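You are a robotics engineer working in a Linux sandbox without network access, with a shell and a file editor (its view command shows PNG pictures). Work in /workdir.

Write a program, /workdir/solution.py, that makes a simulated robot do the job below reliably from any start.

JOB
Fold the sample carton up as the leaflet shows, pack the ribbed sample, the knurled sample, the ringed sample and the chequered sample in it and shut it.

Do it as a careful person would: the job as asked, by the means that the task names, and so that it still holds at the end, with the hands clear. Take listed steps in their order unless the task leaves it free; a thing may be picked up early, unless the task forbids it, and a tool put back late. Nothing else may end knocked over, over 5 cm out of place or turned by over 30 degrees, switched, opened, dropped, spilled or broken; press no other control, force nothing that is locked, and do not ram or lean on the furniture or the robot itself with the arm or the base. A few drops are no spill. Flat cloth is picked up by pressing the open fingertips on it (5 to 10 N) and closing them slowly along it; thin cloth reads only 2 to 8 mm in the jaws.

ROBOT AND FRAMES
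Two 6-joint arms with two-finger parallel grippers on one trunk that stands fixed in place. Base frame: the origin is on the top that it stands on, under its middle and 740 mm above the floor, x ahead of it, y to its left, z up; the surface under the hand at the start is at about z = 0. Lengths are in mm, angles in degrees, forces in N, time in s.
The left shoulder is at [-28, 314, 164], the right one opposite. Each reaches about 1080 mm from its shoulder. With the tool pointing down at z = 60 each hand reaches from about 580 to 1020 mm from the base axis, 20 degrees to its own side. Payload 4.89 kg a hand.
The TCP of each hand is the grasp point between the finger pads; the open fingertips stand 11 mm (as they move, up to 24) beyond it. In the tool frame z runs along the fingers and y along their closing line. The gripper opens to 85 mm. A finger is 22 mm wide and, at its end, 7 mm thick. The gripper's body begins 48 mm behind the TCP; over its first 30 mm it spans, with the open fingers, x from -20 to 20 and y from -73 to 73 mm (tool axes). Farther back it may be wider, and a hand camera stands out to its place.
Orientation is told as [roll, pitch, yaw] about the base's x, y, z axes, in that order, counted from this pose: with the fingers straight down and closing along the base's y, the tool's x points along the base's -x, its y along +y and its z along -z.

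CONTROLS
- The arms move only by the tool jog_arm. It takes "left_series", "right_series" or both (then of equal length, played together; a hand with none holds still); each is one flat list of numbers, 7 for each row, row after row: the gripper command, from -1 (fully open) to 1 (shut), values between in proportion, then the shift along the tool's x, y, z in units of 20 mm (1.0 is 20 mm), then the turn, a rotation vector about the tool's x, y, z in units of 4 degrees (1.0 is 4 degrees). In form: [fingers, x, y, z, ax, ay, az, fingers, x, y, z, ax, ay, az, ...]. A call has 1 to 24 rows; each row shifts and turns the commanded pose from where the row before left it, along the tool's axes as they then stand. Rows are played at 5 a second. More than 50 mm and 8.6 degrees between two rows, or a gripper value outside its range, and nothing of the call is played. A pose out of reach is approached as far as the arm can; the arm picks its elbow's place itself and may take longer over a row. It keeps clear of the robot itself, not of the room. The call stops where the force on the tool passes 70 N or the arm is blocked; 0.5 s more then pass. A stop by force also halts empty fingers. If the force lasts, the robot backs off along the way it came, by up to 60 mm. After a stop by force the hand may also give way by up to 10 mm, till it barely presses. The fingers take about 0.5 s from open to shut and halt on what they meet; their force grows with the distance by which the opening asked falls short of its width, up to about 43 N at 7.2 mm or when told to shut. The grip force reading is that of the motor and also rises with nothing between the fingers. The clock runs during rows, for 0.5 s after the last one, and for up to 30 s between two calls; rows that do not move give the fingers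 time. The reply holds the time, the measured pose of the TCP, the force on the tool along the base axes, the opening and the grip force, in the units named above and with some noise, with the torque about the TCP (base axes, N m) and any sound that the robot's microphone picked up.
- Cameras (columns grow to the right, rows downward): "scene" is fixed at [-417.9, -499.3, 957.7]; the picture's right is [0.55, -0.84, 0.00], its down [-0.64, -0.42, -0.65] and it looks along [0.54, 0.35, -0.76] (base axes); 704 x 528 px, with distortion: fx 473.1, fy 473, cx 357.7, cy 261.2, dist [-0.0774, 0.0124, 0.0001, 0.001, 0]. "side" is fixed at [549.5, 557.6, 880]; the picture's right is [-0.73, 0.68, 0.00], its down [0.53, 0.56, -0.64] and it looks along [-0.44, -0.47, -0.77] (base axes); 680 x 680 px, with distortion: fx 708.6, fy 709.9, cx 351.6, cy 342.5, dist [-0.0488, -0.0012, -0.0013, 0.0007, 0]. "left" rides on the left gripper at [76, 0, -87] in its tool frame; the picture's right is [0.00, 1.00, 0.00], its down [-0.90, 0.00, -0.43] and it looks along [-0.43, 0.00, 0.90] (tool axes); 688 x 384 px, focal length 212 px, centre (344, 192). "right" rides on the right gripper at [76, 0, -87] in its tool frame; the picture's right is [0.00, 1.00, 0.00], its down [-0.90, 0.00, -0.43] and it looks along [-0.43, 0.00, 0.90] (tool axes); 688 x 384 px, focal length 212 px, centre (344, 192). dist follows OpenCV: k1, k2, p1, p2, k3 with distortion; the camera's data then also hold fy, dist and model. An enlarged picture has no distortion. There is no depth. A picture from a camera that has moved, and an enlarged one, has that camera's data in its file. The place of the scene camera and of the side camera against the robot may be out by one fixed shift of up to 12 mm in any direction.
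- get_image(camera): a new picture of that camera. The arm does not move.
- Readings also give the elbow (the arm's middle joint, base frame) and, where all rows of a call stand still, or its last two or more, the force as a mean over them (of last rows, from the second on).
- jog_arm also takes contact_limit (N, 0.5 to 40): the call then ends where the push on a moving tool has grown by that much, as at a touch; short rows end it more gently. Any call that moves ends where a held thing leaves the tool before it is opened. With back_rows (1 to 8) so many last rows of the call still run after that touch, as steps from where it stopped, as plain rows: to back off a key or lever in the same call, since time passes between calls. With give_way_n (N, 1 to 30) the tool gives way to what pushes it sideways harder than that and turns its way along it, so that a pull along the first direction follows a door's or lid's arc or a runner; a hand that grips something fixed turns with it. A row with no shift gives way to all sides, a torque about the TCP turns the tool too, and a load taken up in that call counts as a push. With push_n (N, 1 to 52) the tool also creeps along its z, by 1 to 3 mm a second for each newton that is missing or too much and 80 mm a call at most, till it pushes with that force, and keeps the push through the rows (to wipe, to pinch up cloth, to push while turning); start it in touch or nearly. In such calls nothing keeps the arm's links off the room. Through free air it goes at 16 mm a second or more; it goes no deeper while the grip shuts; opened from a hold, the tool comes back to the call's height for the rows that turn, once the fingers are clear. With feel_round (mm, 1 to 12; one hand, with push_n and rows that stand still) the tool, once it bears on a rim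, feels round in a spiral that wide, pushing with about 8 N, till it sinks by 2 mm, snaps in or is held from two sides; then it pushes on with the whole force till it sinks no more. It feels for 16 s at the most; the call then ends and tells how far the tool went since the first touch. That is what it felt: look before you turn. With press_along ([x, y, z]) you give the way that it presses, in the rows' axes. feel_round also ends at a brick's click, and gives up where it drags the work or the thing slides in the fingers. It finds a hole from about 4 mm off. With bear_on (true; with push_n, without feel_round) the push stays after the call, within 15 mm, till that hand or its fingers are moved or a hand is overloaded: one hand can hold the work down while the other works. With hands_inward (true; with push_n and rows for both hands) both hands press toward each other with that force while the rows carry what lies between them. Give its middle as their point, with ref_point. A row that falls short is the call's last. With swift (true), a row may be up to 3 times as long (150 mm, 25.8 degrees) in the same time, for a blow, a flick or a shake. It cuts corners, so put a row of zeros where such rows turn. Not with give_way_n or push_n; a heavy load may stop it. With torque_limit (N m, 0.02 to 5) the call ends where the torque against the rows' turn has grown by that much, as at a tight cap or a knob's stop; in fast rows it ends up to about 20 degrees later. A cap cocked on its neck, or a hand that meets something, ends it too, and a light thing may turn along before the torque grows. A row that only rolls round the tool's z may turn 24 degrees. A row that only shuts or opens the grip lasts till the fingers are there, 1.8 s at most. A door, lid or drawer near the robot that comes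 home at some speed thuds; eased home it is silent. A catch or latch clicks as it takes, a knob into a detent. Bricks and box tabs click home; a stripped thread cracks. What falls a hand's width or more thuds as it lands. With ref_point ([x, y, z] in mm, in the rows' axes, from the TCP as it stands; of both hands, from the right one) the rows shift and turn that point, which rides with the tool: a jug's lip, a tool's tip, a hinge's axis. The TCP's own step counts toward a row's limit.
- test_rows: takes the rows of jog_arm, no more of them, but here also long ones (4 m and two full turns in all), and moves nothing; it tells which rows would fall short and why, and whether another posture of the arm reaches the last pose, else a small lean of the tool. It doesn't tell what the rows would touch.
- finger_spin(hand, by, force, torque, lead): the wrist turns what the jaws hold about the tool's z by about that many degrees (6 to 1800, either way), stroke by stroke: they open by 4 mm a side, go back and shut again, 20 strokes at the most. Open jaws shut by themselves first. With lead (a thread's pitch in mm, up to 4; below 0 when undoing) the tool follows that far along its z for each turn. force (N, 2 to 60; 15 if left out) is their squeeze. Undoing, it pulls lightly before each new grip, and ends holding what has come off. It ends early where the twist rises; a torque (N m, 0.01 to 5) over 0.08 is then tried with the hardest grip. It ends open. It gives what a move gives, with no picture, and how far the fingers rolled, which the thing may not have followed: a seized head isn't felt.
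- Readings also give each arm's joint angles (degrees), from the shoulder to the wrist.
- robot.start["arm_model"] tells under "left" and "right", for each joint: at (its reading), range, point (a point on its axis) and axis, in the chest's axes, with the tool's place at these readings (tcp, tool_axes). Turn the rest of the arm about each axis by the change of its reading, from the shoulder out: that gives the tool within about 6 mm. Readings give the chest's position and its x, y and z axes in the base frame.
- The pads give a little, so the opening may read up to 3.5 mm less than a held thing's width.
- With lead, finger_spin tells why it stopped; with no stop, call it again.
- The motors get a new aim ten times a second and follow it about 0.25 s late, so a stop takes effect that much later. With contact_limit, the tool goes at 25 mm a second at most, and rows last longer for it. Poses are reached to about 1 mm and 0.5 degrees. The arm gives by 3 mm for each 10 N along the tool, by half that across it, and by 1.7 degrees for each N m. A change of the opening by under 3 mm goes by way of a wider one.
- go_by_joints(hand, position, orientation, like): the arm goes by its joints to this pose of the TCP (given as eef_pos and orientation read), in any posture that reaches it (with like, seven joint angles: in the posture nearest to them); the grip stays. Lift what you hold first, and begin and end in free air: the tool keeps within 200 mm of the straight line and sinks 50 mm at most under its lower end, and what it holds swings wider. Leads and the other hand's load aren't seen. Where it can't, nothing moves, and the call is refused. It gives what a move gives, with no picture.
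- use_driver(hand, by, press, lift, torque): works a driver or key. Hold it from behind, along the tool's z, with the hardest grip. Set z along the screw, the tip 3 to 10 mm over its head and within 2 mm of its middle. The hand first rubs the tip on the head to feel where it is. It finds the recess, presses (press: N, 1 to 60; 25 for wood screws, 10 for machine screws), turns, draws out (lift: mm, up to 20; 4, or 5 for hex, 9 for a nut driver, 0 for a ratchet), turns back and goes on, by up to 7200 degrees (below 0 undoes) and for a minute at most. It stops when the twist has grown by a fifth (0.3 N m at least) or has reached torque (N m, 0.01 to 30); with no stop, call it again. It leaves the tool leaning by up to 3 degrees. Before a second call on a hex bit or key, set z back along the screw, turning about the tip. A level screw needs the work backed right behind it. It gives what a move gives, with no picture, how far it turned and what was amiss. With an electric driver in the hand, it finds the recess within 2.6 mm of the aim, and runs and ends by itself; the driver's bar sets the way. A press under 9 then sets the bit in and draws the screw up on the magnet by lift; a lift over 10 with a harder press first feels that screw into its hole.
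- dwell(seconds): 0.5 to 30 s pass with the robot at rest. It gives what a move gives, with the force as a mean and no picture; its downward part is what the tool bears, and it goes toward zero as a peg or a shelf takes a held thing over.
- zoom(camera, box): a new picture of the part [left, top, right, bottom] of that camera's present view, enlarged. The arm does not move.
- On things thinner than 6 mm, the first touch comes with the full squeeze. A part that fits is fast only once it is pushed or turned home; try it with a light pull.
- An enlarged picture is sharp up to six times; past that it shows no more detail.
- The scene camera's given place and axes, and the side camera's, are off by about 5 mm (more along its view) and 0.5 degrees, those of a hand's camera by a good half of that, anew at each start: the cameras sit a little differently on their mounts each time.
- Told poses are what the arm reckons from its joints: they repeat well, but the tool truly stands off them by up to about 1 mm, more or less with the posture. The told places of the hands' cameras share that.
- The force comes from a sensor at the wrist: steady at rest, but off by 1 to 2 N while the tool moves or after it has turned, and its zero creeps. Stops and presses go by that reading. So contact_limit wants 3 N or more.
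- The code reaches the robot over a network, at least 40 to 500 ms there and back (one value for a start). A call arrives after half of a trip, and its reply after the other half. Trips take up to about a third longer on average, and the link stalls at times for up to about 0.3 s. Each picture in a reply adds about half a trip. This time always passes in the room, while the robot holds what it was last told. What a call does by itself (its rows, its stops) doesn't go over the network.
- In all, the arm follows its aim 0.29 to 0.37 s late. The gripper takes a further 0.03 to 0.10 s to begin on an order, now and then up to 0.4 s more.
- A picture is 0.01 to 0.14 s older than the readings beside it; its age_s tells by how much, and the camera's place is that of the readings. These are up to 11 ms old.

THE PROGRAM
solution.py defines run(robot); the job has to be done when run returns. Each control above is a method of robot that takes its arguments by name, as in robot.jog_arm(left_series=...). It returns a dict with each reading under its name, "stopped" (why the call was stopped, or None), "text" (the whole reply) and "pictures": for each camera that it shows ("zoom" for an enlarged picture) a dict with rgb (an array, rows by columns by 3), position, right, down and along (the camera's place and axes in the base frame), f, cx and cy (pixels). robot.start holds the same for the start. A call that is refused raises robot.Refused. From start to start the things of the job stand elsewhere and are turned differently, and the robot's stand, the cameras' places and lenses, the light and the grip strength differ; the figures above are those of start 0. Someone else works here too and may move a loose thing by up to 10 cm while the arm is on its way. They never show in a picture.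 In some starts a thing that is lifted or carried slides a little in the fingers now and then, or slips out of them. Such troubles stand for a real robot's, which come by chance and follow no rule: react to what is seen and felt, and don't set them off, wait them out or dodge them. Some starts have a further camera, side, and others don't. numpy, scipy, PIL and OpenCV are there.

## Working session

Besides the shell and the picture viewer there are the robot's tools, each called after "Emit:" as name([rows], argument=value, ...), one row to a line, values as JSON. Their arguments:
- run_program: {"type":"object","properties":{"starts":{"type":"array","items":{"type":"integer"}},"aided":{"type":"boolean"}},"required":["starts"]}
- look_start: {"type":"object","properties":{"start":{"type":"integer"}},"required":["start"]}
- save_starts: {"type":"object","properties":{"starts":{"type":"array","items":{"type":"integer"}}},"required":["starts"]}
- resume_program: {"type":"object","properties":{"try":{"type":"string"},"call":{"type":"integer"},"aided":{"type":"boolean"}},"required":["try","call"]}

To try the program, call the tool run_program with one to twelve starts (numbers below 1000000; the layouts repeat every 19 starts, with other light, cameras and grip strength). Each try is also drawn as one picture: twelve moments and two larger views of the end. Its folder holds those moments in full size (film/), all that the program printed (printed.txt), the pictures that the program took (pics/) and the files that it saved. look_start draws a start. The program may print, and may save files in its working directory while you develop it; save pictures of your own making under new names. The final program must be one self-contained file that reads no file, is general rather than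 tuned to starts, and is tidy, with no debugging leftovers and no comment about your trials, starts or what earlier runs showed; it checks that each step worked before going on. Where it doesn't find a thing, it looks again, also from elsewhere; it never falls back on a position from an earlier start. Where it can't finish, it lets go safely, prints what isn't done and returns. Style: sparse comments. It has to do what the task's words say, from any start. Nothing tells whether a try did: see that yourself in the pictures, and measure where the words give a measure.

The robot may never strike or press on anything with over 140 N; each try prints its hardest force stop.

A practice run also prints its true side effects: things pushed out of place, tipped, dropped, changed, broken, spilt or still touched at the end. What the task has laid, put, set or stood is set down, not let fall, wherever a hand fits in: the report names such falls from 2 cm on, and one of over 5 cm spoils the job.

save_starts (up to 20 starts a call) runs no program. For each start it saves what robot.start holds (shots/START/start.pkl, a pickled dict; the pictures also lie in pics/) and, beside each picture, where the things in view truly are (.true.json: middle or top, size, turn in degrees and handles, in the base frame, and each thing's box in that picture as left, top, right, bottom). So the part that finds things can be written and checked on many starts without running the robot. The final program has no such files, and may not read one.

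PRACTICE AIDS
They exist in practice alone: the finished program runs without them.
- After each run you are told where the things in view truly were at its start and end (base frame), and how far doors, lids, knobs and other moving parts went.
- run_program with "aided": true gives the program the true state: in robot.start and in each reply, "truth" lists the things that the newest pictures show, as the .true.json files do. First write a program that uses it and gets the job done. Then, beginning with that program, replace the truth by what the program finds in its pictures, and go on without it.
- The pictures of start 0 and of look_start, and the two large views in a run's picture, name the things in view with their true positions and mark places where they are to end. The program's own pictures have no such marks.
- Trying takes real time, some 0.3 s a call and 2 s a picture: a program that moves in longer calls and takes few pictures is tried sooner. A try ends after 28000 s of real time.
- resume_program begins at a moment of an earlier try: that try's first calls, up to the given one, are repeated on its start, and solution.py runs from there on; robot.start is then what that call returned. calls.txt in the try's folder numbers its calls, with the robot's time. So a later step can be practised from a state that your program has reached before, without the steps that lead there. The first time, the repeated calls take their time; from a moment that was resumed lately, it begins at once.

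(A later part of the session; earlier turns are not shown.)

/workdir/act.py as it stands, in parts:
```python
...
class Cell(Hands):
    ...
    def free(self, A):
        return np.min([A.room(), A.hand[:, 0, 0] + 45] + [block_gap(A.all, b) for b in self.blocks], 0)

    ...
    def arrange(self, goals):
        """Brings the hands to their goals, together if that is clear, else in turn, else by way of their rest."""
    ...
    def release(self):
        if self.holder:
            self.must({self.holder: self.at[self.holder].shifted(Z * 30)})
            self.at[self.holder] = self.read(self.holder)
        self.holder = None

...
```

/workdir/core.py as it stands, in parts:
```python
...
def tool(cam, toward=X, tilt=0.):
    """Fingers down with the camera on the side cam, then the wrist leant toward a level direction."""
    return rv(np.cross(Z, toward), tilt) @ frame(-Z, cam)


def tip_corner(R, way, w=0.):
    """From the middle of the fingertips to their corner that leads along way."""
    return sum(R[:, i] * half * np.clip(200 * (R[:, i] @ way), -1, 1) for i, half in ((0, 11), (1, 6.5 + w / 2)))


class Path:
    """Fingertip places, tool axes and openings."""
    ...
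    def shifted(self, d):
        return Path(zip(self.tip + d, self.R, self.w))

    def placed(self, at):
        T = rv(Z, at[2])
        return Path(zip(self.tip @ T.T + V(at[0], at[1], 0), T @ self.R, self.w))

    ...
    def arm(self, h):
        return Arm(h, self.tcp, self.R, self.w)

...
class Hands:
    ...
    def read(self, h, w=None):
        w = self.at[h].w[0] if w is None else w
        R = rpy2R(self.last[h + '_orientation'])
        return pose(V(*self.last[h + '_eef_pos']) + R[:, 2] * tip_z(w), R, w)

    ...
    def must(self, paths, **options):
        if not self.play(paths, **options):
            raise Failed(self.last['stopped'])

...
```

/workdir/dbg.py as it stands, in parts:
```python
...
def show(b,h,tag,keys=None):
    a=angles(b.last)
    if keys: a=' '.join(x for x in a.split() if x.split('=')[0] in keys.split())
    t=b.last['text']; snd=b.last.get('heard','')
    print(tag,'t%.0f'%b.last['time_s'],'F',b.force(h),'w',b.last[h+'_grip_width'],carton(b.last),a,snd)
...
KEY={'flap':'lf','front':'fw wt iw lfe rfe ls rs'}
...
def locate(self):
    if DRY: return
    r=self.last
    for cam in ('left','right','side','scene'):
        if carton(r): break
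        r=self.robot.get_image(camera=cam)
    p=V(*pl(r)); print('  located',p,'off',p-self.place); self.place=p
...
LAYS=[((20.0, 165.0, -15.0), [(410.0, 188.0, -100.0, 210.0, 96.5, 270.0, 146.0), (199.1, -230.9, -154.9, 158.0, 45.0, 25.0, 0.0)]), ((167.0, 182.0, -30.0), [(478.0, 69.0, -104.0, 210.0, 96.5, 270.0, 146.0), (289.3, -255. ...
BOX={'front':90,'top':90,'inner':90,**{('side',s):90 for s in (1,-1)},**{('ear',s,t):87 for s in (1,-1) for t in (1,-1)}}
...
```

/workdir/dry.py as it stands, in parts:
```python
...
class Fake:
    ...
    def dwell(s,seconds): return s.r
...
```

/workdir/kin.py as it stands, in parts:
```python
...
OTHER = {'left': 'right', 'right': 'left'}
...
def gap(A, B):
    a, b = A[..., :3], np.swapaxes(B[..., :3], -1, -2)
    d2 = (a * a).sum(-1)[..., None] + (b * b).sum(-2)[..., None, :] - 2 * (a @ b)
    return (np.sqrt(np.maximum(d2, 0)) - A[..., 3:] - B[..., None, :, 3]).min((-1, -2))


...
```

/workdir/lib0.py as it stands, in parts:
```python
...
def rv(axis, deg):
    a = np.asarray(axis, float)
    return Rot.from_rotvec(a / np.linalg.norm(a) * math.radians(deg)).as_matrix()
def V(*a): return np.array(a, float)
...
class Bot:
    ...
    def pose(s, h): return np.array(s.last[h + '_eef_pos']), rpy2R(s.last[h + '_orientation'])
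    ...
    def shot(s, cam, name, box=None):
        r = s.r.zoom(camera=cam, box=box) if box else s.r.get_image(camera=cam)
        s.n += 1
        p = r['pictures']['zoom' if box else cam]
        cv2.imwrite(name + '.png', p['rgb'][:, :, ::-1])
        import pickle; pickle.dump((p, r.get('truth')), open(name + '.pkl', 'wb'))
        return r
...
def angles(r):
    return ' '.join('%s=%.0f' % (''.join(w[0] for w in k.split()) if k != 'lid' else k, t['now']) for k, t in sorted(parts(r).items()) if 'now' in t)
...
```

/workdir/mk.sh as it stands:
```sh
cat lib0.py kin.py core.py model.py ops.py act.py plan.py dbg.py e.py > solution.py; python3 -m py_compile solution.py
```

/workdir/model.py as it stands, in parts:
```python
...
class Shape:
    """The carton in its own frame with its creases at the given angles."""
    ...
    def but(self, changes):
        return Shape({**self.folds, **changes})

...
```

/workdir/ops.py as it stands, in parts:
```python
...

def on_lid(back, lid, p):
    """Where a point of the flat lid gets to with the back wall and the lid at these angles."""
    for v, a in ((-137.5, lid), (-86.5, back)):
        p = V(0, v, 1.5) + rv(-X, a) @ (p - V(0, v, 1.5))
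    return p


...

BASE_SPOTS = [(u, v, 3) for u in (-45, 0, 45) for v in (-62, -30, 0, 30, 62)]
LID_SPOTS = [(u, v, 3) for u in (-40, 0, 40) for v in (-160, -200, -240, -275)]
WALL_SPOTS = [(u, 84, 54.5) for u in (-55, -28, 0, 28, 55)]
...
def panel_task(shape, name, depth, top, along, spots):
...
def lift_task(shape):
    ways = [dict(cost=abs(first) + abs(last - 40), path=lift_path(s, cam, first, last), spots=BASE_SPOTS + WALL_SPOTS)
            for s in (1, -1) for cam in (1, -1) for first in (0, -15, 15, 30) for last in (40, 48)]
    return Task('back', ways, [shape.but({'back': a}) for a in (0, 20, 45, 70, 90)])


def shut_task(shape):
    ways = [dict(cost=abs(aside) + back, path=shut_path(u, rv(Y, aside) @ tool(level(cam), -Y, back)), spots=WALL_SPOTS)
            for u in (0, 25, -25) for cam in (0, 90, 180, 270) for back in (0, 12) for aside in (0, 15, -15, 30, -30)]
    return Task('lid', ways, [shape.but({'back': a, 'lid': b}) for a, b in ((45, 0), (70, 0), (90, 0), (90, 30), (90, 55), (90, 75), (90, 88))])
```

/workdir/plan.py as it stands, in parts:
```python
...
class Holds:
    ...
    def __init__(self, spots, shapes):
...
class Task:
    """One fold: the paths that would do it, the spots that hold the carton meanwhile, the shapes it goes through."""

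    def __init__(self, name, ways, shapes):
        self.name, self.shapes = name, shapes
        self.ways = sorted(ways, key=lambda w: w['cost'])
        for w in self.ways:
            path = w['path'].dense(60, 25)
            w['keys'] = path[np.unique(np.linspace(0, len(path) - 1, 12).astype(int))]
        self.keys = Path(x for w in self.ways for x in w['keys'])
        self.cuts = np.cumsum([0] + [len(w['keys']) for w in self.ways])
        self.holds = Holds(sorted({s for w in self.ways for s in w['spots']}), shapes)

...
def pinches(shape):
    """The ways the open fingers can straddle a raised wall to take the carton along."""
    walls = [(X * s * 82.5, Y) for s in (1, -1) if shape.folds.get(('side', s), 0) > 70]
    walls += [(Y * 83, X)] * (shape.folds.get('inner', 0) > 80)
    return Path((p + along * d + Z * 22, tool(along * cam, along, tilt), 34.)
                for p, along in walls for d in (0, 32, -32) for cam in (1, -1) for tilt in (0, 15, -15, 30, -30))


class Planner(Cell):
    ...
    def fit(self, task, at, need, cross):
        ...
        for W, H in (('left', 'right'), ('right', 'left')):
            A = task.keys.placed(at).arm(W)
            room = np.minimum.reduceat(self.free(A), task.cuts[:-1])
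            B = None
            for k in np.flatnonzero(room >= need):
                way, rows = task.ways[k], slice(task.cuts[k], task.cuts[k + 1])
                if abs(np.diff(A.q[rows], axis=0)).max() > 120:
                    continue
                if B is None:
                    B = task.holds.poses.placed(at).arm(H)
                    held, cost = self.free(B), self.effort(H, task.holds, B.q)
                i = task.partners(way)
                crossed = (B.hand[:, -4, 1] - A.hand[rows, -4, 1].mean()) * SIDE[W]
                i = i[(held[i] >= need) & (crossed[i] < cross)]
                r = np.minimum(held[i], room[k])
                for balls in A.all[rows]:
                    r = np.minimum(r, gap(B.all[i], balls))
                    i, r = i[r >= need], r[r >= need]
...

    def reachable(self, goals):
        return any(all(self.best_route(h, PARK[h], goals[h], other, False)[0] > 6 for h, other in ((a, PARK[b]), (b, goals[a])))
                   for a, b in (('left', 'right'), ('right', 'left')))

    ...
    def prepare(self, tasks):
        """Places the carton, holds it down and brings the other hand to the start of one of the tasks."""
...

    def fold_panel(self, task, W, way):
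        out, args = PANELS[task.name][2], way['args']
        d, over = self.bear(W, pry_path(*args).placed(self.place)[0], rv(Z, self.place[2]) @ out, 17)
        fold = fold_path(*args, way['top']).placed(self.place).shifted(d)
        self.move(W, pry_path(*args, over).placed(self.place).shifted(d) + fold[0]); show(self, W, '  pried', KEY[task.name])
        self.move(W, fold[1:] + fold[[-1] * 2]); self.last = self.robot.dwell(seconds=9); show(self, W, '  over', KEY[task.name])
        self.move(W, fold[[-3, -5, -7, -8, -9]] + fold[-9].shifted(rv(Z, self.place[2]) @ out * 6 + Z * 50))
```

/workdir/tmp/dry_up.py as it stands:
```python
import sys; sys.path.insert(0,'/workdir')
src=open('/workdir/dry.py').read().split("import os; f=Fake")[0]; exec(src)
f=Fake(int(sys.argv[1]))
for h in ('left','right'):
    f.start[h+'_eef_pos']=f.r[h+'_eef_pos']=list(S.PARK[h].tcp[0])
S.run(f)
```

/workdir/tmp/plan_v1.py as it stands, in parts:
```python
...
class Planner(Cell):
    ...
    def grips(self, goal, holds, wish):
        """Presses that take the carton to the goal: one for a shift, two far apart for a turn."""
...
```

```bash
cd /workdir
for r in 031 033 036; do echo "== $r"; sed -n '/^def run/,$p' runs/${r}_start1/solution.py; done; sed -n '/^def roll_path/,/^$/p' runs/031_start1/solution.py; sed -n '/^def roll_path/,/^$/p' runs/033_start1/solution.py; for r in 031 033 036; do echo "== $r"; cut -c1-170 runs/${r}_start1/printed.txt; done
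```

```text
== 031
def run(robot):
    b=Planner(robot); b.blocks=LAYS[1][1]; b.place=V(207,102,-43); b.holder='right'; W='left'
    b.at[W]=b.read(W,0.); T=rv(Z,b.place[2])
    def sh(tag):
        A=dict(x.split('=') for x in angles(b.last).split()); t=b.last['text']
        print(tag,to_carton(b.place,b.read(W).tip[0])[1:],(T.T@b.force(W))[1:],b.last[W+'_grip_width'],[A.get(k) for k in 'fw wt iw ls rs lfe rfe'.split()],[l for l in t.split('\n') if 'click' in l or 'sound' in l])
    u=0; R=tool(-X); A=V(u,141.7,1.5),Y,51,R
    b.must({W:b.at[W].shifted(Z*30)}); g=pry_path(*A)[0].shifted(Y*8+Z*4).placed(b.place); b.must({W:g.shifted(Z*30)+g}); b.at[W]=b.read(W)
    d,over=b.bear(W,pry_path(*A).placed(b.place)[0],T@Y,16)
    Q=pry_path(*A,over,73).placed(b.place).shifted(d)
    b.must({W:Q[:9]}); sh('pry'); b.must({W:Q[9:-2]}); sh('pry')
    P=Q[-2:]+roll_path(u,R).placed(b.place).shifted(d)
    cuts=[0,3,6,9,12,15,18,21,24,26,27,28,29,30,31,32]
    for i,j in zip(cuts,cuts[1:]):
        b.must({W:P[i:j]}); sh(j)
    b.still(W,3); sh('end')
    shot(robot,'side','s'); shot(robot,'right','r')
    b.must({W:pose(b.at[W].tip[0],b.at[W].R[0],30)[[0,0,0]]}); b.rise(W,90); sh('up'); shot(robot,'left','l')
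== 033
def run(robot):
    b=Planner(robot); b.blocks=LAYS[1][1]; b.place=V(207,102,-43); b.holder='right'; W='left'
    b.at[W]=b.read(W,0.); T=rv(Z,b.place[2])
    def sh(tag):
        A=dict(x.split('=') for x in angles(b.last).split()); t=b.last['text']
        print(tag,to_carton(b.place,b.read(W).tip[0])[1:],(T.T@b.force(W))[1:],b.last[W+'_grip_width'],*[A.get(k) for k in 'fw wt iw ls lfe'.split()],[l for l in t.split('\n') if 'click' in l or 'sound' in l] or '')
    def go(P,cuts):
        P=P.placed(b.place).shifted(d); cuts=[0,*cuts,len(P)]
        for i,j in zip(cuts,cuts[1:]):
            b.must({W:P[i:j]}); sh(j)
    u=0; R=tool(Y)
    def arc(pts,R=R): return Path((V(u,86.5+11+r*cs(a)[0],max(0,r*cs(a)[1]-s)+.2),R,0.) for a,r,s in pts)
    g=arc([(0,106.2,0)]).placed(b.place); g1=g.shifted(T@Y*8+Z*4)
    b.must({W:b.at[W].shifted(Z*30)}); b.must({W:g1.shifted(Z*30)+g1}); b.at[W]=b.read(W)
    d,over=b.bear(W,g,T@Y,12)
    A=[(a,np.interp(a,[0,18],[103.4,102.2]),0) for a in (0,.5,1,2,4,6,9,12,15,18,18,18,15,12,9,6,4)]
    go(arc(A+[(4,110,0),(0,110,0),(0,110,0)]),[8,12,17])
    B=[(a,np.interp(a,[0,18],[104.2,103.2]),4) for a in (0,3,4,6,9,12,16,20,25,30,35,40,46,52,58,58,58)]
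    go(arc(B+[(50,106,8),(35,112,12),(20,120,20),(0,120,0)]),[2,6,8,10,12,14,17])
    R=tool(-X); way=lambda a: Y*cs(a)[0]+Z*cs(a)[1]; steps=[(V(u,208,2),R,0.)]
    for bb in (28,36,44,52,60,70,80,*range(90,211,8)):
        f=np.interp(bb,[28,114],[16,90]); t=np.interp(bb,[28,114,180],[6,12,70]); r=np.interp(bb,[90,114,180,210],[47.2,34,34,30])
        p=V(u,86.5,1.5)+way(f)*51.5+way(f+t)*7.5+way(bb)*r+way(bb-90)*1.5
        w=np.interp(bb,[146,180],[0,50]); p+=Y*(np.interp(bb,[90,130],[12.5,6.5])+w/2)-Z*np.interp(bb,[90,114],[19,0])
        steps.append((V(*p[:2],max(p[2],2)),R,w))
    P=Path(steps+[(V(u,83,z),R,w) for z,w in ((28,48),(20,46),(14,44),(12,30),(12,18),(12,6))])
    go(P,[1,5,9,12,15,18,21,24,25,26,27,28,29])
    b.still(W,3); sh('end')
    b.must({W:pose(b.at[W].tip[0],b.at[W].R[0],30)[[0,0,0]]}); b.rise(W,90); sh('up'); shot(robot,'left','l')
== 036
def run(robot):
    b=Planner(robot); b.blocks=LAYS[1][1]; b.place=V(211,112,-40); T=rv(Z,b.place[2])
    b.shape=Shape({'front':90,'top':90,'inner':90,**{('side',s):90 for s in (1,-1)},**{('ear',s,t):85 for s in (1,-1) for t in (1,-1)}})
    def sh(tag,W):
        A=dict(x.split('=') for x in angles(b.last).split()); t=b.last['text']
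        print(tag,to_carton(b.place,b.read(W).tip[0]),(T.T@b.force(W)),*[A.get(k) for k in 'fw wt iw ls rs lfe rfe'.split()],carton(b.last),[l for l in t.split('\n') if not l.startswith(('left','right','chest','time'))])
    b.at['left']=b.read('left',30.); b.at['right']=b.read('right',0.)
    b.must({'right':b.at['right'].shifted(V(0,-120,40))}); b.rise('left',90); sh('up','left'); print(list(b.last))
    shot(robot,'left','l0')
    P=pose(V(0,82,58),tool(-X)).placed(b.place)
    b.must({'left':P.shifted(Z*32)+P[[0,0,0]]})
    for z in (-4,-8,-12,-16,-19):
        b.must({'left':P.shifted(Z*z)[[0,0,0]]}); sh(z,'left')
    b.rise('left',130); sh('up','left'); shot(robot,'left','l'); shot(robot,'left','z',[244,120,444,320])
def roll_path(u, R):
    """A finger rolls the raised front flap over the ears; the two fingers then close on the wall."""
    edge = 47.2 if abs(u) < 12 else 50.2
    way = lambda a: Y * cs(a)[0] + Z * cs(a)[1]
    low = -tip_corner(R, -Z)[2]
    steps = [(V(u, 145.5 + edge + 16, 2 + low), R, 0.)]
    for b in (28, 36, 44, 52, 60, 70, 80, *range(90, 211, 8)):
        f = np.interp(b, [36, 60, 90, 138], [0, 12, 42, 90])
        r = np.interp(b, [90, 114, 180, 210], [edge, 34, 34, 30])
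        p = V(u, 86.5, 1.5) + way(f) * 51.5 + way((f + b) / 2) * 7.5 + way(b) * r + way(b - 90) * 1.5
        w = np.interp(b, [146, 180], [0, 50])
        p += Y * (np.interp(b, [90, 130], [12.5, 6.5]) + w / 2) - Z * np.interp(b, [90, 114], [19, 0])
        steps.append((V(*p[:2], max(p[2], 2) + low), R, w))
    return Path(steps + [(V(u, 83, z + low), R, w) for z, w in ((28, 48), (20, 46), (14, 44), (12, 30), (12, 18), (12, 6))])

def roll_path(u, R):
    """A finger stands the raised front flap up, creases its top and rolls it in; the two fingers then close on it."""
    low = -tip_corner(R, -Z)[2]
    up = [(208, 2), (199, 5), (194, 12), (188, 22), (178, 34), (162, 43), (143, 48), (124, 58), (106, 64), (89, 66)]
    crease = [(83, 62), (81, 57), (81, 52), (81, 47), (81, 45), (81, 45), (81, 45), (80, 58), (70, 60)]
    down = [(72, 58, 25), (79, 53, 48), (80, 44, 50), (81, 36, 50), (82, 28, 48), (83, 20, 46), (83, 14, 44), (83, 12, 30), (83, 12, 18), (83, 12, 6)]
    return Path((V(u, v, z + low), R, w) for v, z, w in [(*p, 0) for p in up + crease] + down)

== 031
  bear dz -0.0 True felt 15.0 is [-0.1 -1.5  0.8]
pry [188.2  31. ] [11.1  3.6] 0.0 ['-0', '16', '21', '78', '78', '84', '85'] []
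pry [163.6  48.1] [5.7 8.2] 0.0 ['-0', '13', '61', '78', '78', '84', '85'] []
3 [207.2   1.2] [-0.4  0.1] 0.0 ['-0', '2', '27', '78', '78', '84', '85'] []
6 [190.6  20.3] [ 2.1 -0.1] 0.0 ['3', '7', '38', '78', '78', '84', '85'] []
9 [168.2  50.5] [ 1.5 -1.3] 0.0 ['14', '12', '50', '78', '78', '84', '85'] []
12 [127.1  77.8] [2.  0.1] 0.0 ['42', '13', '54', '78', '78', '84', '85'] []
15 [89.1 87.4] [1.7 0.3] 0.0 ['68', '12', '49', '78', '78', '84', '85'] []
18 [60.2 80.1] [0.5 2.5] 0.0 ['87', '11', '51', '77', '78', '89', '89'] []
21 [70.3 66.6] [-1.2  4. ] 36.0 ['88', '14', '70', '78', '78', '90', '89'] []
24 [76.  55.1] [-8.7 14. ] 51.9 ['89', '7', '90', '79', '79', '89', '89'] []
26 [78.3 47.7] [-16.6  15.4] 52.8 ['90', '9', '99', '80', '80', '89', '89'] []
27 [76.3 41.6] [-14.5  42. ] 51.7 ['90', '12', '103', '81', '81', '89', '89'] []
28 [73.7 34.6] [-24.5  46.2] 51.7 ['89', '17', '106', '82', '82', '89', '89'] []
29 [74.2 25.4] [-22.4  34.9] 49.6 ['89', '27', '109', '84', '84', '89', '89'] []
  slip-stop 1
  slip-stop 1
30 [80.3 14.2] [-4.4  5.1] 31.2 ['90', '40', '116', '86', '86', '90', '90'] []
31 [81.6 12.1] [0.8 2.8] 19.2 ['90', '44', '121', '87', '87', '90', '90'] []
32 [85.9 11.7] [14.6  2. ] 9.9 ['91', '55', '123', '87', '87', '90', '90'] []
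end [86.  11.6] [14.1  1.8] 9.2 ['90', '59', '121', '88', '88', '90', '90'] []
up [81.5 89.4] [ 0.  -0.6] 30.4 ['51', '28', '70', '78', '78', '85', '85'] []
== 033
  bear dz -0.3 True felt 16.0 is [1.3 0.3 0.5]
8 [202.   21.7] [6.6 0.3] 0.0 6 6 5 78 84 
12 [198.9  32.3] [7.3 0.8] 0.0 9 9 8 78 84 
17 [204.3   7.8] [7.  0.2] 0.0 1 3 3 78 84 
20 [209.4   0.1] [-0.2 -0.4] 0.0 1 1 1 78 84 
2 [204.9   1.2] [ 3.7 -0.3] 0.0 2 1 1 78 84 
6 [202.6  17.6] [ 5.7 -0.2] 0.0 7 5 4 78 84 
8 [198.4  31.4] [6.  0.5] 0.0 11 9 8 78 84 
10 [190.3  48. ] [ 3.8 -0.4] 0.0 18 12 10 78 84 
12 [179.8  62.9] [5.1 1.6] 0.0 27 13 12 78 84 
14 [164.   77.2] [3.3 0.9] 0.0 39 13 12 78 84 
17 [154.6  83.4] [ 1.8 -0.4] 0.0 48 10 10 78 84 
21 [219.4   0. ] [ 0.2 -0.2] 0.0 20 1 1 78 84 
1 [210.1   1.2] [ 5.9 -1. ] 0.0 20 1 1 78 84 
5 [177.8  55.1] [ 8.2 -0.6] 0.0 39 5 4 78 84 
9 [122.5  84.5] [ 6.5 -1.8] 0.0 71 8 7 78 84 
12 [83.4 91.9] [ 7.1 -1.1] 0.0 92 9 8 77 97 
15 [66.7 84.5] [7.2 2.7] 0.0 94 22 13 77 109 
18 [68.4 71.1] [5.1 4.5] 23.9 94 48 12 76 111 
21 [78.1 56.9] [1.8 8.6] 51.2 91 63 26 84 115 
24 [83.5 47.6] [-1.5 16.3] 51.9 86 75 34 92 109 
25 [79.5 40.2] [-11.4  36.3] 51.9 91 32 89 92 107 
26 [77.3 26.8] [-21.9  20. ] 52.8 89 24 106 92 100 
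27 [76.3 22.2] [-22.1  23.5] 51.7 89 23 112 92 98 
28 [77.6 20.5] [-17.5  33.7] 47.6 90 24 117 92 96 
29 [87.7 15.1] [15.   7.1] 19.6 90 62 115 88 90 
30 [89.2 13.9] [21.1  2.3] 9.7 90 61 118 88 90 
end [88.9 13.9] [20.6  2.5] 9.7 90 61 118 88 90 
up [84.8 89.9] [ 5.5 -1.2] 30.4 51 36 68 79 85 
== 036
up [-42.6  82.   89.6] [-1.8  5.4 -0.8] 90 72 106 88 88 None 90 ([211.0, 112.0, 2.0], 140.0, 0) []
['stopped', 'text', 'time_s', 'left_eef_pos', 'left_orientation', 'left_wrist_force', 'left_moment', 'left_grip_width', 'left_gripper_force', 'left_joint angles', 'left_e
-4 [-0.5 81.9 55.4] [-2.6  5.5  4.8] 90 73 106 88 88 None None ([211.0, 112.0, 2.0], 140.0, 0) []
-8 [-0.4 81.9 54.6] [-4.9  5.1 12.6] 90 79 100 89 89 None None ([211.0, 112.0, 2.0], 140.0, 0) []
-12 [-0.4 82.  54.3] [-8.4  4.8 23.1] 90 81 98 89 89 None None ([211.0, 112.0, 2.0], 140.0, 0) ['heard: click, click']
-16 [-0.  81.8 53.4] [-11.1   3.4  32.8] 90 89 92 89 89 None None ([211.0, 112.0, 2.0], 140.0, 0) []
-19 [-0.1 82.6 53. ] [-9.9  3.1 39.6] 90 91 89 89 89 None None ([212.0, 112.0, 3.0], 140.0, 1) []
up [ -0.5  82.  129.2] [-1.8  6.2 -1.6] 89 90 89 89 89 None None ([212.0, 112.0, 2.0], 140.0, 0) []
```

```bash
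cd /workdir && python3 - <<'EOF'
s=open('ops.py').read()
a=s.index('def on_lid'); b=s.index('BASE_SPOTS =')
s=s[:a]+'''def on_lid(p, back, lid, flap=0.):
    """Where a point of the flat blank beyond the back crease gets to with the creases at these angles."""
    for v, a in ((-300.5, flap), (-137.5, lid), (-86.5, back)):
        p = V(0, v, 1.5) + rv(-X, a) @ (p - V(0, v, 1.5))
    return p


def lift_path(s, cam, first, last):
    """A pinch on a wing, which pivots between the pads, swings the lid and the back wall up."""
    def step(a, lean, w=0., off=0.):
        R = tool(Y * cam, Y, lean)
        return on_lid(V(s * 74, -240, 34), min(a, 90), max(0, a - 90)) + R[:, 2] * (9 - off), R, w
    up = [step(a, first + (last - first) * a / 92) for a in np.linspace(0, 92, 20)]
    back = [step(92 - a, last - a) for a in (0, 0, 7, 14, 21, 28, 35)]
    return Path([step(0, first, 30, 40), step(0, first, 30), *[step(0, first)] * 3, *up, *back,
                 *[step(57, last - 35, 30)] * 3, step(57, last - 35, 30, 45)])


def lid_pose(u, R, lid):
    """One open finger bears on the lid; the other comes to stand behind the back wall."""
    ahead = R[:, 1] * np.sign(R[1, 1])
    r = np.interp(lid, [0, 30, 68, 90], [141, 70, 69, 64])
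    return pose(on_lid(V(u, -137.5 - r, 0), 90, lid) - ahead * np.interp(lid, [0, 15, 55, 68, 90], [45, 41.5, 41.5, 39, 35])
                - tip_corner(R * (1, 0, 1), Y - Z), R, 70.)


def shut_path(u, R):
    ahead = R[:, 1] * np.sign(R[1, 1])
    behind = Path((on_lid(V(u, -300.5, 0), a, 0) + R[:, 2] * 22 - ahead * 47.5, R, 70.) for a in range(32, 90, 7))
    return sum((lid_pose(u, R, a) for a in range(0, 46, 5)), behind)


def tuck_pose(u, R, lid, flap):
    return pose(on_lid(V(u, -322, 0), 90, lid, flap) - tip_corner(R, -Y - Z), R)


'''+s[b:]
a=s.index('def shut_task')
s=s[:a]+'''def shut_task(shape):
    leans = (0, 15, -15, 30, -30)
    tucks = [(u, rv(Y, aside) @ tool(Y * cam, Y, ahead)) for u in (0, 25, -25) for cam in (1, -1) for ahead in (12, 25) for aside in leans]
    then = [tuck_pose(u, R, 68, 25).shifted(Y * 38 + Z * 8) + tuck_pose(u, R, 68, 53) + tuck_pose(u, R, 79, 102) for u, R in tucks]
    ways = [dict(cost=abs(aside), path=shut_path(u, R), spots=WALL_SPOTS, args=(u, R), stay=lid_pose(u, R, 68) + lid_pose(u, R, 90))
            for u in (0, 25, -25) for cam in (1, -1) for aside in leans[:3] for R in [rv(Y, aside) @ tool(X * cam, -Y, 28)]]
    shapes = [shape.but({'back': a, 'lid': b}) for a, b in ((45, 0), (70, 0), (90, 0), (90, 25), (90, 45))]
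    return Task('lid', ways, shapes, then, tucks)
'''
open('ops.py','w').write(s)

s=open('plan.py').read()
s=s.replace('''    def __init__(self, name, ways, shapes):
        self.name, self.shapes = name, shapes
''','''    def __init__(self, name, ways, shapes, then=(), then_args=()):
        self.name, self.shapes, self.then, self.then_args = name, shapes, then, then_args
        self.then_keys = then and Path(x for p in then for x in p)
''')
s=s.replace('''                if B is None:
                    B = task''','''                if task.then and self.follow(task, way, W, at)[0] < need:
                    continue
                if B is None:
                    B = task''')
s=s.replace('''    def reachable(self, goals):''','''    def follow(self, task, way, W, at):
        """The best second part of a task for the hand that held the carton, and its room."""
        H = OTHER[W]
        B, stay = task.then_keys.placed(at).arm(H), way['stay'].placed(at).arm(W).all
        room = np.min([self.free(B)] + [gap(B.all, balls) for balls in stay], 0).reshape(len(task.then), -1).min(1)
        turn = abs(B.q - self.at[H].arm(H).q).max(1).reshape(len(task.then), -1)[:, 0]
        upright = task.then_keys.R[:, 2, 2].reshape(len(task.then), -1)[:, 0] ** 2
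        return room.max(), (turn / 20 - np.minimum(room, 22) - 15 * upright).argsort()

    def reachable(self, goals):''')
s=s.replace("    def fold_panel(self, task, W, way):","    def fold_panel(self, task, W, way, seconds=9):").replace("self.last = self.robot.dwell(seconds=9);","self.last = self.robot.dwell(seconds=seconds);")
s+='''
    def raise_lid(self, task, W, way):
        path = way['path'].placed(self.place)
        self.must({W: path[1:5]}, step=20); show(self, W, '  pinch', 'lid bw llw rlw')
        self.must({W: path[5:26]}); show(self, W, '  up', 'lid bw llw rlw')
        self.last = self.robot.dwell(seconds=8)
        self.must({W: path[26:]}); show(self, W, '  free', 'lid bw llw rlw')

    def shut_lid(self, task, W, way):
        H, (u, R), K = OTHER[W], way['args'], 'lid bw lf llw rlw'
        lid = lambda angles: Path(x for a in angles for x in lid_pose(u, R, a)).placed(self.place)
        self.must({W: way['path'][1:].placed(self.place)}); show(self, W, '  over', K)
        self.release(); show(self, W, '  let go', K)
        self.shape, self.holder = task.shapes[-1], W
        k = self.follow(task, way, W, self.place)[1][0]
        self.arrange({H: task.then[k][0].placed(self.place)})
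        self.holder = None
        tuck = lambda angles: Path(x for a, f in angles for x in tuck_pose(*task.then_args[k], a, f)).placed(self.place)
        print('  tuck', task.then_args[k][0], task.then_args[k][1][:, 2], u, R[:, 2])
        self.must({W: lid([49, 53, 57, 61, 64, 66, 68, 68])}); show(self, W, '  low', K)
        self.must({H: tuck([(68, 25)]).shifted(Z * 8) + tuck((68, f) for f in (25, 40, 50, 58, 66, 74, 74))}); show(self, H, '  tuck', K)
        self.must({H: tuck((68, f) for f in (82, 90, 96, 102, 102))}); show(self, H, '  tuck', K); show(self, W, '  W', K)
        down = [70, 72, 74, 76, 78, 79, 79]
        self.must({W: lid(down), H: tuck((a, 102) for a in down)}); show(self, H, '  in', K)
        self.must({H: self.at[H].shifted(rv(Z, self.place[2]) @ Y * 20 + Z * 6)}, step=7); show(self, W, '  out', K)
        self.must({W: lid([82, 85, 88, 90, 92, 92])}); show(self, W, '  home', K)
        self.must({W: self.at[W].shifted(rv(Z, self.place[2]) @ -Y * 6) + self.at[W].shifted(-self.at[W].R[0, :, 2] * 70)}, step=10); show(self, W, '  off', K)
'''
open('plan.py','w').write(s)
EOF
cat > e.py <<'EOF'
def lid_task(shape,name):
    return panel_task(shape,name,43,102,(0,30,-30),LID_SPOTS) if name=='flap' else panel_task(shape,name,43,158,(-232,-208,-256),LID_SPOTS)
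def run(robot):
    b=Planner(robot); b.blocks=LAYS[1][1]; b.place=V(212,112,-40); b.shape=Shape(BOX)
    todo=[('wing',1),('wing',-1),'flap']
    while todo:
        task,W,way=b.prepare([lid_task(b.shape,k) for k in todo])
        b.fold_panel(task,W,way,.5 if task.name=='flap' else 9); b.shape=b.shape.but({task.name:53 if task.name=='flap' else 93}); todo.remove(task.name); show(b,W,'  done',KEY[task.name]); b.locate()
    b.raise_lid(*b.prepare([lift_task(b.shape)])); b.shape=b.shape.but({'back':55}); b.locate()
    b.shut_lid(*b.prepare([shut_task(b.shape)]))
    for i in range(2):
        b.last=robot.dwell(seconds=10); r=shot(robot,'right','r'); print(angles(r))
EOF
sh mk.sh;  export OMP_NUM_THREADS=1 OPENBLAS_NUM_THREADS=1; time python3 tmp/dry_up.py 1 2>&1 | grep  "plan\|ROOM\|rror\|line\|tuck 0\|tuck -\|tuck 2" | cut -c1-200
```

```text
plan ('wing', 1) right [212. 112. -40.] cost 0 room 28 1 t 0
plan flap right [212. 112. -40.] cost 0 room 17 1 t 33
plan ('wing', -1) right [212. 112. -10.] cost 0 room 18 5 t 63
plan ('wing', -1) right [212. 112. -10.] cost 0 room 18 1 t 80
plan back right [212. 112. -10.] cost 0 room 33 1 t 114
plan lid right [212. 112.   5.] cost 15 room 29 3 t 133
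plan lid right [212. 112.   5.] cost 15 room 29 1 t 148
  tuck 25 [-0.5 -0.2 -0.8] 25 [-0.2  0.5 -0.9]
real	0m5.473s
user	0m4.888s
sys	0m0.337s
```

```bash
cd /workdir && python3 - <<'EOF'
s=open('plan.py').read()
s=s.replace('''    return Path((p + along * d + Z * 22, tool(along * cam, along, tilt), 34.)
                for p, along in walls for d in (0, 32, -32) for cam in (1, -1) for tilt in (0, 15, -15, 30, -30))
''','''    grips = Path((p + along * d + Z * 28, tool(along * cam, along, tilt), 36.)
                 for p, along in walls for d in (0, 32, -32) for cam in (1, -1) for tilt in (0, 15, -15, 30, -30))
    return grips[shape.gap(grips.arm('left').hand) > 0]
''')
open('plan.py','w').write(s)
EOF
sh mk.sh;  export OMP_NUM_THREADS=1 OPENBLAS_NUM_THREADS=1; python3 - <<'EOF'
import sys; sys.path.insert(0,'/workdir')
import solution as S
for f in ({**S.BOX},{**S.BOX,'back':55,'flap':53,('wing',1):93,('wing',-1):93},{('side',1):86},{('side',1):86,('side',-1):86}):
    print(len(S.pinches(S.Shape(f))))
EOF
python3 tmp/dry_up.py 1 2>&1 | grep  "plan\|ROOM\|rror\|line\|tuck 0\|tuck -\|tuck 2" | cut -c1-200
```

```text
90
74
30
60
plan ('wing', 1) right [212. 112. -40.] cost 0 room 28 1 t 0
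plan flap right [212. 112. -40.] cost 0 room 17 1 t 33
plan ('wing', -1) right [212. 112. -10.] cost 0 room 18 5 t 63
plan ('wing', -1) right [212. 112. -10.] cost 0 room 18 1 t 80
plan back right [212. 112. -10.] cost 0 room 33 1 t 114
plan lid right [212. 112.   5.] cost 15 room 29 3 t 133
plan lid right [212. 112.   5.] cost 15 room 29 1 t 148
  tuck 25 [-0.5 -0.2 -0.8] 25 [-0.2  0.5 -0.9]
```

Emit:
resume_program(try="036_start1", call=123, aided=true)

```text
start 1: the program ran to its end; ended at 501 s after 80 calls; force stops 2, the hardest at 70 N; side effects: none; picture: runs/041_start1/film.png
truly, at the start (base frame, mm): sample carton middle [167.0, 182.0, 2.0], turned 150.0 degrees; ribbed sample middle [179.0, -278.0, 16.0], turned -75.0 degrees; sample carton inside top [166.0, 180.0, 3.0], turned 150.0 degrees; knurled sample middle [254.0, -263.0, 16.0], turned -80.0 degrees; ringed sample middle [328.0, -247.0, 16.0], turned -76.0 degrees; chequered sample middle [402.0, -231.0, 16.0], turned -80.0 degrees; sample carton leaflet middle [478.0, 69.0, 133.0], turned -104.0 degrees; sample carton left front ear middle [316.0, 227.0, 2.0], turned to -0.0 degrees (shut 90.0, open 0.0); sample carton left side middle [260.0, 129.0, 2.0], turned to -0.0 degrees (shut 90.0, open 0.0)
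truly, at the end (base frame, mm): sample carton middle [239.0, 113.0, 2.0], turned -176.0 degrees; ribbed sample middle [179.0, -278.0, 16.0], turned -75.0 degrees; sample carton inside top [239.0, 112.0, 3.0], turned -176.0 degrees; knurled sample middle [254.0, -263.0, 16.0], turned -80.0 degrees; ringed sample middle [328.0, -247.0, 16.0], turned -76.0 degrees; sample carton wall top middle [232.0, 197.0, 53.0], turned to 90.4 degrees (shut 90.0, open 0.0); sample carton front wall middle [232.0, 200.0, 27.0], turned to 89.4 degrees (shut 90.0, open 0.0); sample carton inner wall middle [233.0, 193.0, 27.0], turned to 88.8 degrees (shut 90.0, open 0.0); sample carton left back ear middle [298.0, 31.0, 27.0], turned to 83.8 degrees (shut 90.0, open 0.0); sample carton right front ear middle [180.0, 192.0, 27.0], turned to 89.6 degrees (shut 90.0, open 0.0); sample carton back wall middle [248.0, 1.0, 2.0], turned to 0.0 degrees (shut 90.0, open 0.0); sample carton right back ear middle [193.0, 23.0, 27.0], turned to 83.2 degrees (shut 90.0, open 0.0); sample carton left side middle [320.0, 120.0, 27.0], turned to 90.0 degrees (shut 90.0, open 0.0); sample carton right side middle [158.0, 107.0, 27.0], turned to 90.3 degrees (shut 90.0, open 0.0); sample carton lid middle [256.0, -105.0, 2.0], turned to -0.0 degrees (shut 90.0, open 0.0); sample carton left lid wing middle [353.0, -101.0, 2.0], turned to 0.7 degrees (shut 90.0, open 0.0)
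truly, parts that move: sample carton left front ear turns from 90 (shut) to 0 (open) degrees: -0 at the start, -0 to -0 on the way, -0 at the end; sample carton left side turns from 90 (shut) to 0 (open) degrees: -0 at the start, -0 to 90.1 on the way, 90 at the end; sample carton wall top turns from 90 (shut) to 0 (open) degrees: 90.2 at the start, 89.9 to 91.3 on the way, 90.4 at the end; sample carton inner wall turns from 90 (shut) to 0 (open) degrees: 89 at the start, 88.6 to 89.3 on the way, 88.8 at the end; sample carton front wall turns from 90 (shut) to 0 (open) degrees: 89.4 at the start, 89.4 to 90.5 on the way, 89.4 at the end; sample carton right front ear turns from 90 (shut) to 0 (open) degrees: 89.6 at the start, 89.6 to 90.8 on the way, 89.6 at the end; sample carton left back ear turns from 90 (shut) to 0 (open) degrees: 83 at the start, 82.9 to 89.8 on the way, 83.8 at the end; sample carton right side turns from 90 (shut) to 0 (open) degrees: 89.3 at the start, 89.2 to 90.6 on the way, 90.3 at the end
  over t345 F [-2.2 -2.6  0.2] w 0.0 ([211.0, 115.0, 2.0], 137.0, 0) lf=103 
  done t347 F [-0.1 -0.2 -0.5] w 0.0 ([211.0, 115.0, 2.0], 137.0, 0) lf=55 
  located [211. 115. -43.] off [ 1. -1.  0.]
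plan ('wing', -1) left [231. 115. -13.] cost 15 room 14 5 t 347
  pinched 2.8
  slid [ 0.3  1.2 -0.7]
  located [232. 115. -13.] off [1. 0. 0.]
plan ('wing', -1) right [232. 115. -13.] cost 0 room 8 1 t 367
STOP stopped in row 2 (right hand): the force on the tool passed its limit at 70 N (the readings are from after the stop); the commanded pose is now the me
  bear dz -0.7 True felt 1.6 is [18.4 -3.7 -0.2]
  pried t392 F [-0.3  0.4  0. ] w 0.0 ([237.0, 115.0, 2.0], 170.0, 0) rlw=0 
  over t405 F [-0.7  0.   0.3] w 0.0 ([237.0, 115.0, 2.0], 170.0, 0) rlw=0 
  done t407 F [ 0.3 -0.2 -0.6] w 0.0 ([237.0, 115.0, 2.0], 170.0, 0) rlw=0 
  located [237. 115. -10.] off [5. 0. 3.]
plan back right [237. 115. -10.] cost 0 room 36 1 t 407
  pinch t419 F [ 0.1 -1.4  2.9] w 0.0 ([238.0, 115.0, 2.0], 170.0, 0) bw=-0 llw=1 lid=0 
  up t424 F [ 0.7 -2.4  1.1] w 0.0 ([238.0, 115.0, 2.0], 170.0, 0) bw=-0 llw=1 
  free t435 F [ 0.5 -1.1  2.7] w 30.0 ([239.0, 115.0, 2.0], 170.0, 0) bw=-0 llw=1 lid=-0 
  located [239. 115. -10.] off [2. 0. 0.]
plan lid right [239. 115.   5.] cost 0 room 27 3 t 435
  pinched 2.8
  slid [0.3 2.4 0.3]
  located [238. 113.   5.] off [-1. -2.  0.]
plan lid right [238. 113.   5.] cost 0 room 25 1 t 451
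  over t462 F [-0.1  0.2  1.3] w 70.8 ([239.0, 113.0, 2.0], -176.0, 0) bw=-1 llw=1 lid=-0 
  let go t463 F [-0.2  0.5  1. ] w 70.8 ([239.0, 113.0, 2.0], -176.0, 0) bw=-0 llw=1 lid=0 
  tuck 25 [ 0.  -0.2 -1. ] 25 [ 0.   0.5 -0.9]
  low t468 F [-0.1  0.2  1. ] w 70.8 ([239.0, 113.0, 2.0], -176.0, 0) bw=-0 llw=1 lid=-0 
  tuck t470 F [ 0.6  2.7 -0.7] w 0.0 ([239.0, 113.0, 2.0], -176.0, 0) bw=0 llw=1 lid=-0 
  tuck t472 F [ 0.8  2.4 -0.9] w 0.0 ([239.0, 113.0, 2.0], -176.0, 0) bw=0 llw=1 lid=-0 
  W t472 F [-0.1  0.2  1. ] w 70.8 ([239.0, 113.0, 2.0], -176.0, 0) bw=0 llw=1 lid=-0 
  in t474 F [ 1.3  2.4 -0.6] w 0.0 ([239.0, 113.0, 2.0], -176.0, 0) bw=0 llw=1 lid=-0 
  out t475 F [0.  0.3 1. ] w 70.8 ([239.0, 113.0, 2.0], -176.0, 0) bw=0 llw=1 lid=-0 
  home t477 F [-0.3  0.8  1.3] w 70.8 ([239.0, 113.0, 2.0], -176.0, 0) bw=0 llw=1 lid=-0 
  off t479 F [0.  0.6 0.3] w 70.8 ([239.0, 113.0, 2.0], -176.0, 0) bw=0 llw=1 lid=-0 
bw=0 fw=89 iw=89 lbe=84 llw=1 ls=90 lid=-0 rbe=83 rfe=90 rs=90 wt=90
bw=0 fw=89 iw=89 lbe=84 llw=1 ls=90 lid=-0 rbe=83 rfe=90 rs=90 wt=90
```

```bash
cd /workdir && head -16 runs/041_start1/printed.txt | cut -c1-220; grep -n "" runs/041_start1/calls.txt | sed -n '124,165p' | cut -d: -f2 | tr '\n' ';'
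```

```text
plan ('wing', 1) right [212. 112. -40.] cost 0 room 28 1 t 280
STOP stopped in row 2 (right hand): the force on the tool passed its limit at 70 N (the readings are from after the stop); the commanded pose is now the me
  bear dz -0.6 True felt 1.7 is [-11.9   9.7  -0.4]
  pried t302 F [0.1 0.  0.1] w 0.0 ([210.0, 116.0, 2.0], 137.0, 0) llw=0 
  over t316 F [ 0.  -0.2 -0.4] w 0.0 ([210.0, 116.0, 2.0], 137.0, 0) llw=0 
  done t318 F [-0.1  0.1 -0.3] w 0.0 ([210.0, 116.0, 2.0], 137.0, 0) llw=0 
  located [210. 116. -43.] off [-2.  4. -3.]
plan flap right [210. 116. -43.] cost 0 room 12 1 t 318
  bear dz 0.0 True felt 14.3 is [ 0.  -0.3 -0.5]
  pried t340 F [ 0.2  0.5 -0.1] w 0.0 ([211.0, 115.0, 2.0], 137.0, 0) lf=20 
  over t345 F [-2.2 -2.6  0.2] w 0.0 ([211.0, 115.0, 2.0], 137.0, 0) lf=103 
  done t347 F [-0.1 -0.2 -0.5] w 0.0 ([211.0, 115.0, 2.0], 137.0, 0) lf=55 
  located [211. 115. -43.] off [ 1. -1.  0.]
plan ('wing', -1) left [231. 115. -13.] cost 15 room 14 5 t 347
  pinched 2.8
  slid [ 0.3  1.2 -0.7]
124 286.0 s jog_arm;125 286.9 s jog_arm;126 289.2 s jog_arm;127 290.3 s jog_arm;128 291.4 s jog_arm;129 292.3 s jog_arm;130 294.1 s jog_arm;131 295.2 s jog_arm;132 296.3 s jog_arm;133 297.4 s jog_arm;134 298.5 s jog_arm;135 302.2 s jog_arm;136 306.4 s jog_arm;137 315.9 s dwell;138 318.1 s jog_arm;139 319.4 s jog_arm;140 324.7 s jog_arm;141 327.2 s jog_arm;142 329.5 s jog_arm;143 330.6 s jog_arm;144 331.5 s jog_arm;145 332.8 s jog_arm;146 333.9 s jog_arm;147 335.0 s jog_arm;148 336.1 s jog_arm;149 339.8 s jog_arm;150 343.9 s jog_arm;151 345.0 s dwell;152 347.1 s jog_arm;153 348.6 s jog_arm;154 351.6 s jog_arm;155 357.1 s jog_arm;156 360.6 s jog_arm;157 362.5 s jog_arm;158 365.8 s jog_arm;159 367.3 s jog_arm;160 372.9 s jog_arm;161 375.8 s jog_arm;162 378.1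 s jog_arm;163 379.4 s jog_arm;164 380.6 s jog_arm;165 381.4 s jog_arm;
```

View /workdir/runs/041_start1/film.png

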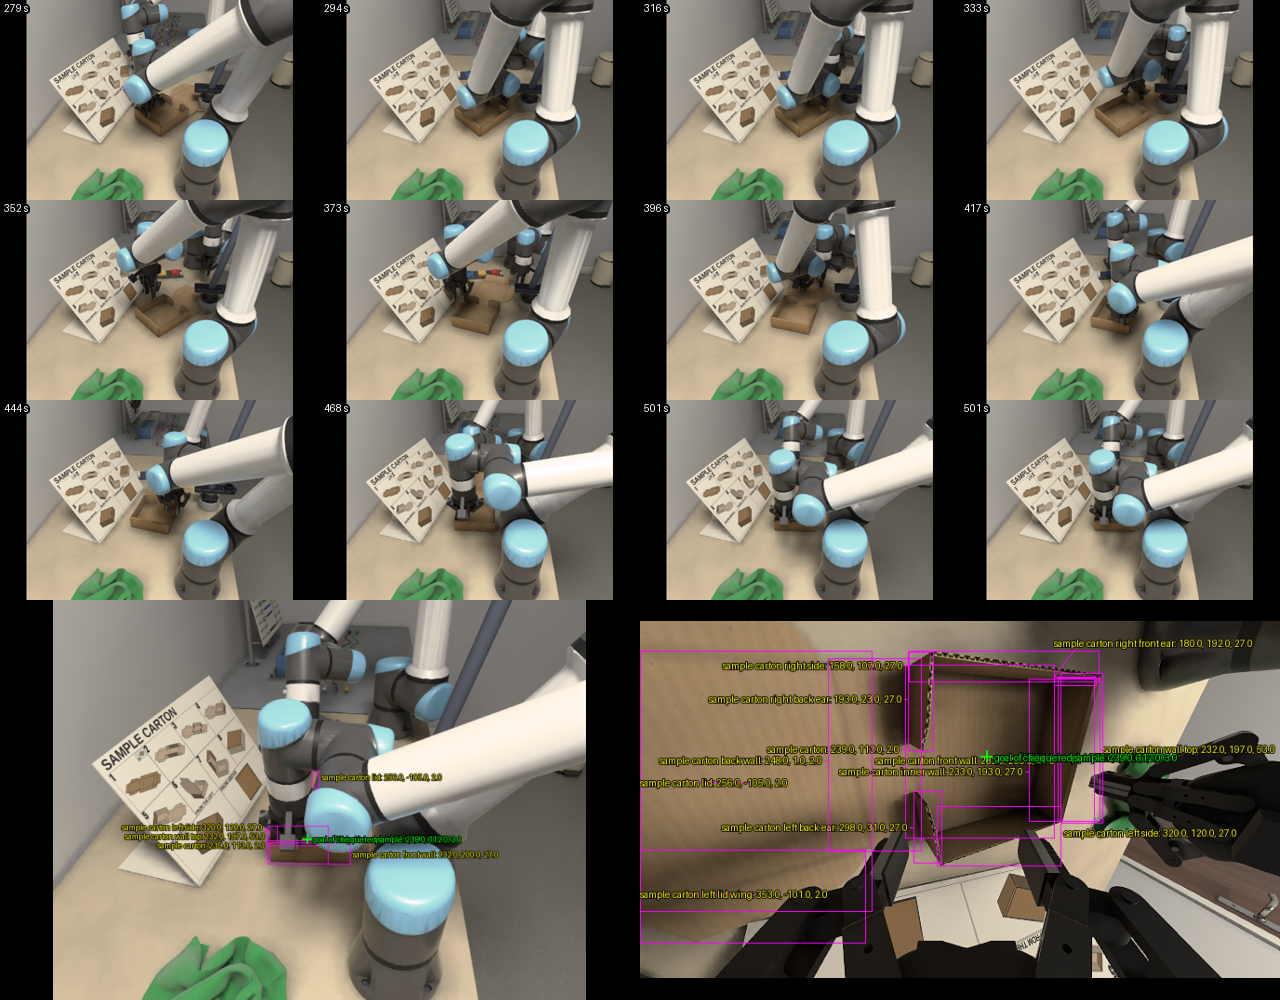

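```bash
cd /workdir && diff runs/038_start1/solution.py runs/041_start1/solution.py | grep -v "^>" | head -40; sed -n '124,137p' runs/038_start1/calls.txt | tr '\n' ';'; cat mont.py; python3 mont.py 2 700 runs/038_start1/film/03_302s.png runs/041_start1/film/01_294s.png
```

```text
447,448c447,485
< BASE_SPOTS = [(u, v) for u in (-45, 0, 45) for v in (-62, -30, 0, 30, 62)]
< LID_SPOTS = [(u, v) for u in (-40, 0, 40) for v in (-160, -200, -240, -275)]
---
452c489
<     front = [(u, v) for u in (-50, 0, 50) for v in (115, 172)]
---
461c498
<         near = [s for s in spots if abs(V(*s, 0) @ edge - x) <= 75]
---
483a521,536
610c663
<         holds = [(V(*s, 3) - Z * tip_corner(R, -Z)[2], R, 0., k, tilt) for k, s in enumerate(spots) for R, tilt in HOLDS]
---
612c665
<         free = np.min([s.gap(hands) for s in shapes], 0) > 4
---
621,622c674,676
<     def __init__(self, name, ways, shapes):
<         self.name, self.shapes = name, shapes
---
645,646c699,701
<     return Path((p + along * d + Z * 22, tool(along * cam, along, tilt), 34.)
<                 for p, along in walls for d in (0, 32, -32) for cam in (1, -1) for tilt in (0, 15, -15, 30, -30))
---
699a755,756
720a778,786
812c878
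<     def fold_panel(self, task, W, way):
---
817c883
<         self.move(W, fold[1:] + fold[[-1] * 2]); self.last = self.robot.dwell(seconds=9); show(self, W, '  over', KEY[task.name])
---
818a885,911
850c943
<     return panel_task(shape,name,43,172,(0,30,-30),LID_SPOTS) if name=='flap' else panel_task(shape,name,43,162,(-232,-208,-256),LID_SPOTS)
---
856,857c949,953
<         b.fold_panel(task,W,way); b.shape=b.shape.but({task.name:100}); todo.remove(task.name); show(b,W,'  done',KEY[task.name]); b.locate()
<     b.release()
124 285.9 s jog_arm;125 286.8 s jog_arm;126 289.1 s jog_arm;127 290.2 s jog_arm;128 291.1 s jog_arm;129 292.9 s jog_arm;130 294.0 s jog_arm;131 297.8 s jog_arm;132 301.9 s jog_arm;133 311.6 s dwell;134 313.7 s jog_arm;135 315.4 s jog_arm;136 320.9 s jog_arm;137 322.8 s jog_arm;import sys, cv2, numpy as np, glob, os
# mont.py cols width files...
cols=int(sys.argv[1]); W=int(sys.argv[2]); g=[]
for f in sys.argv[3:]:
    im=cv2.imread(f); im=cv2.resize(im,(W,int(im.shape[0]*W/im.shape[1])),interpolation=cv2.INTER_AREA)
    cv2.putText(im,os.path.basename(f)[:-4],(4,16),0,0.55,(0,255,255),1,cv2.LINE_AA); g.append(im)
rows=[]
for i in range(0,len(g),cols):
    r=g[i:i+cols]; H=max(x.shape[0] for x in r)
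    r=[np.pad(x,((0,H-x.shape[0]),(0,0),(0,0))) for x in r]+[np.zeros((H,W,3),np.uint8)]*(cols-len(r))
    rows.append(np.hstack(r))
cv2.imwrite('/workdir/tmp/v.png',np.vstack(rows))
```

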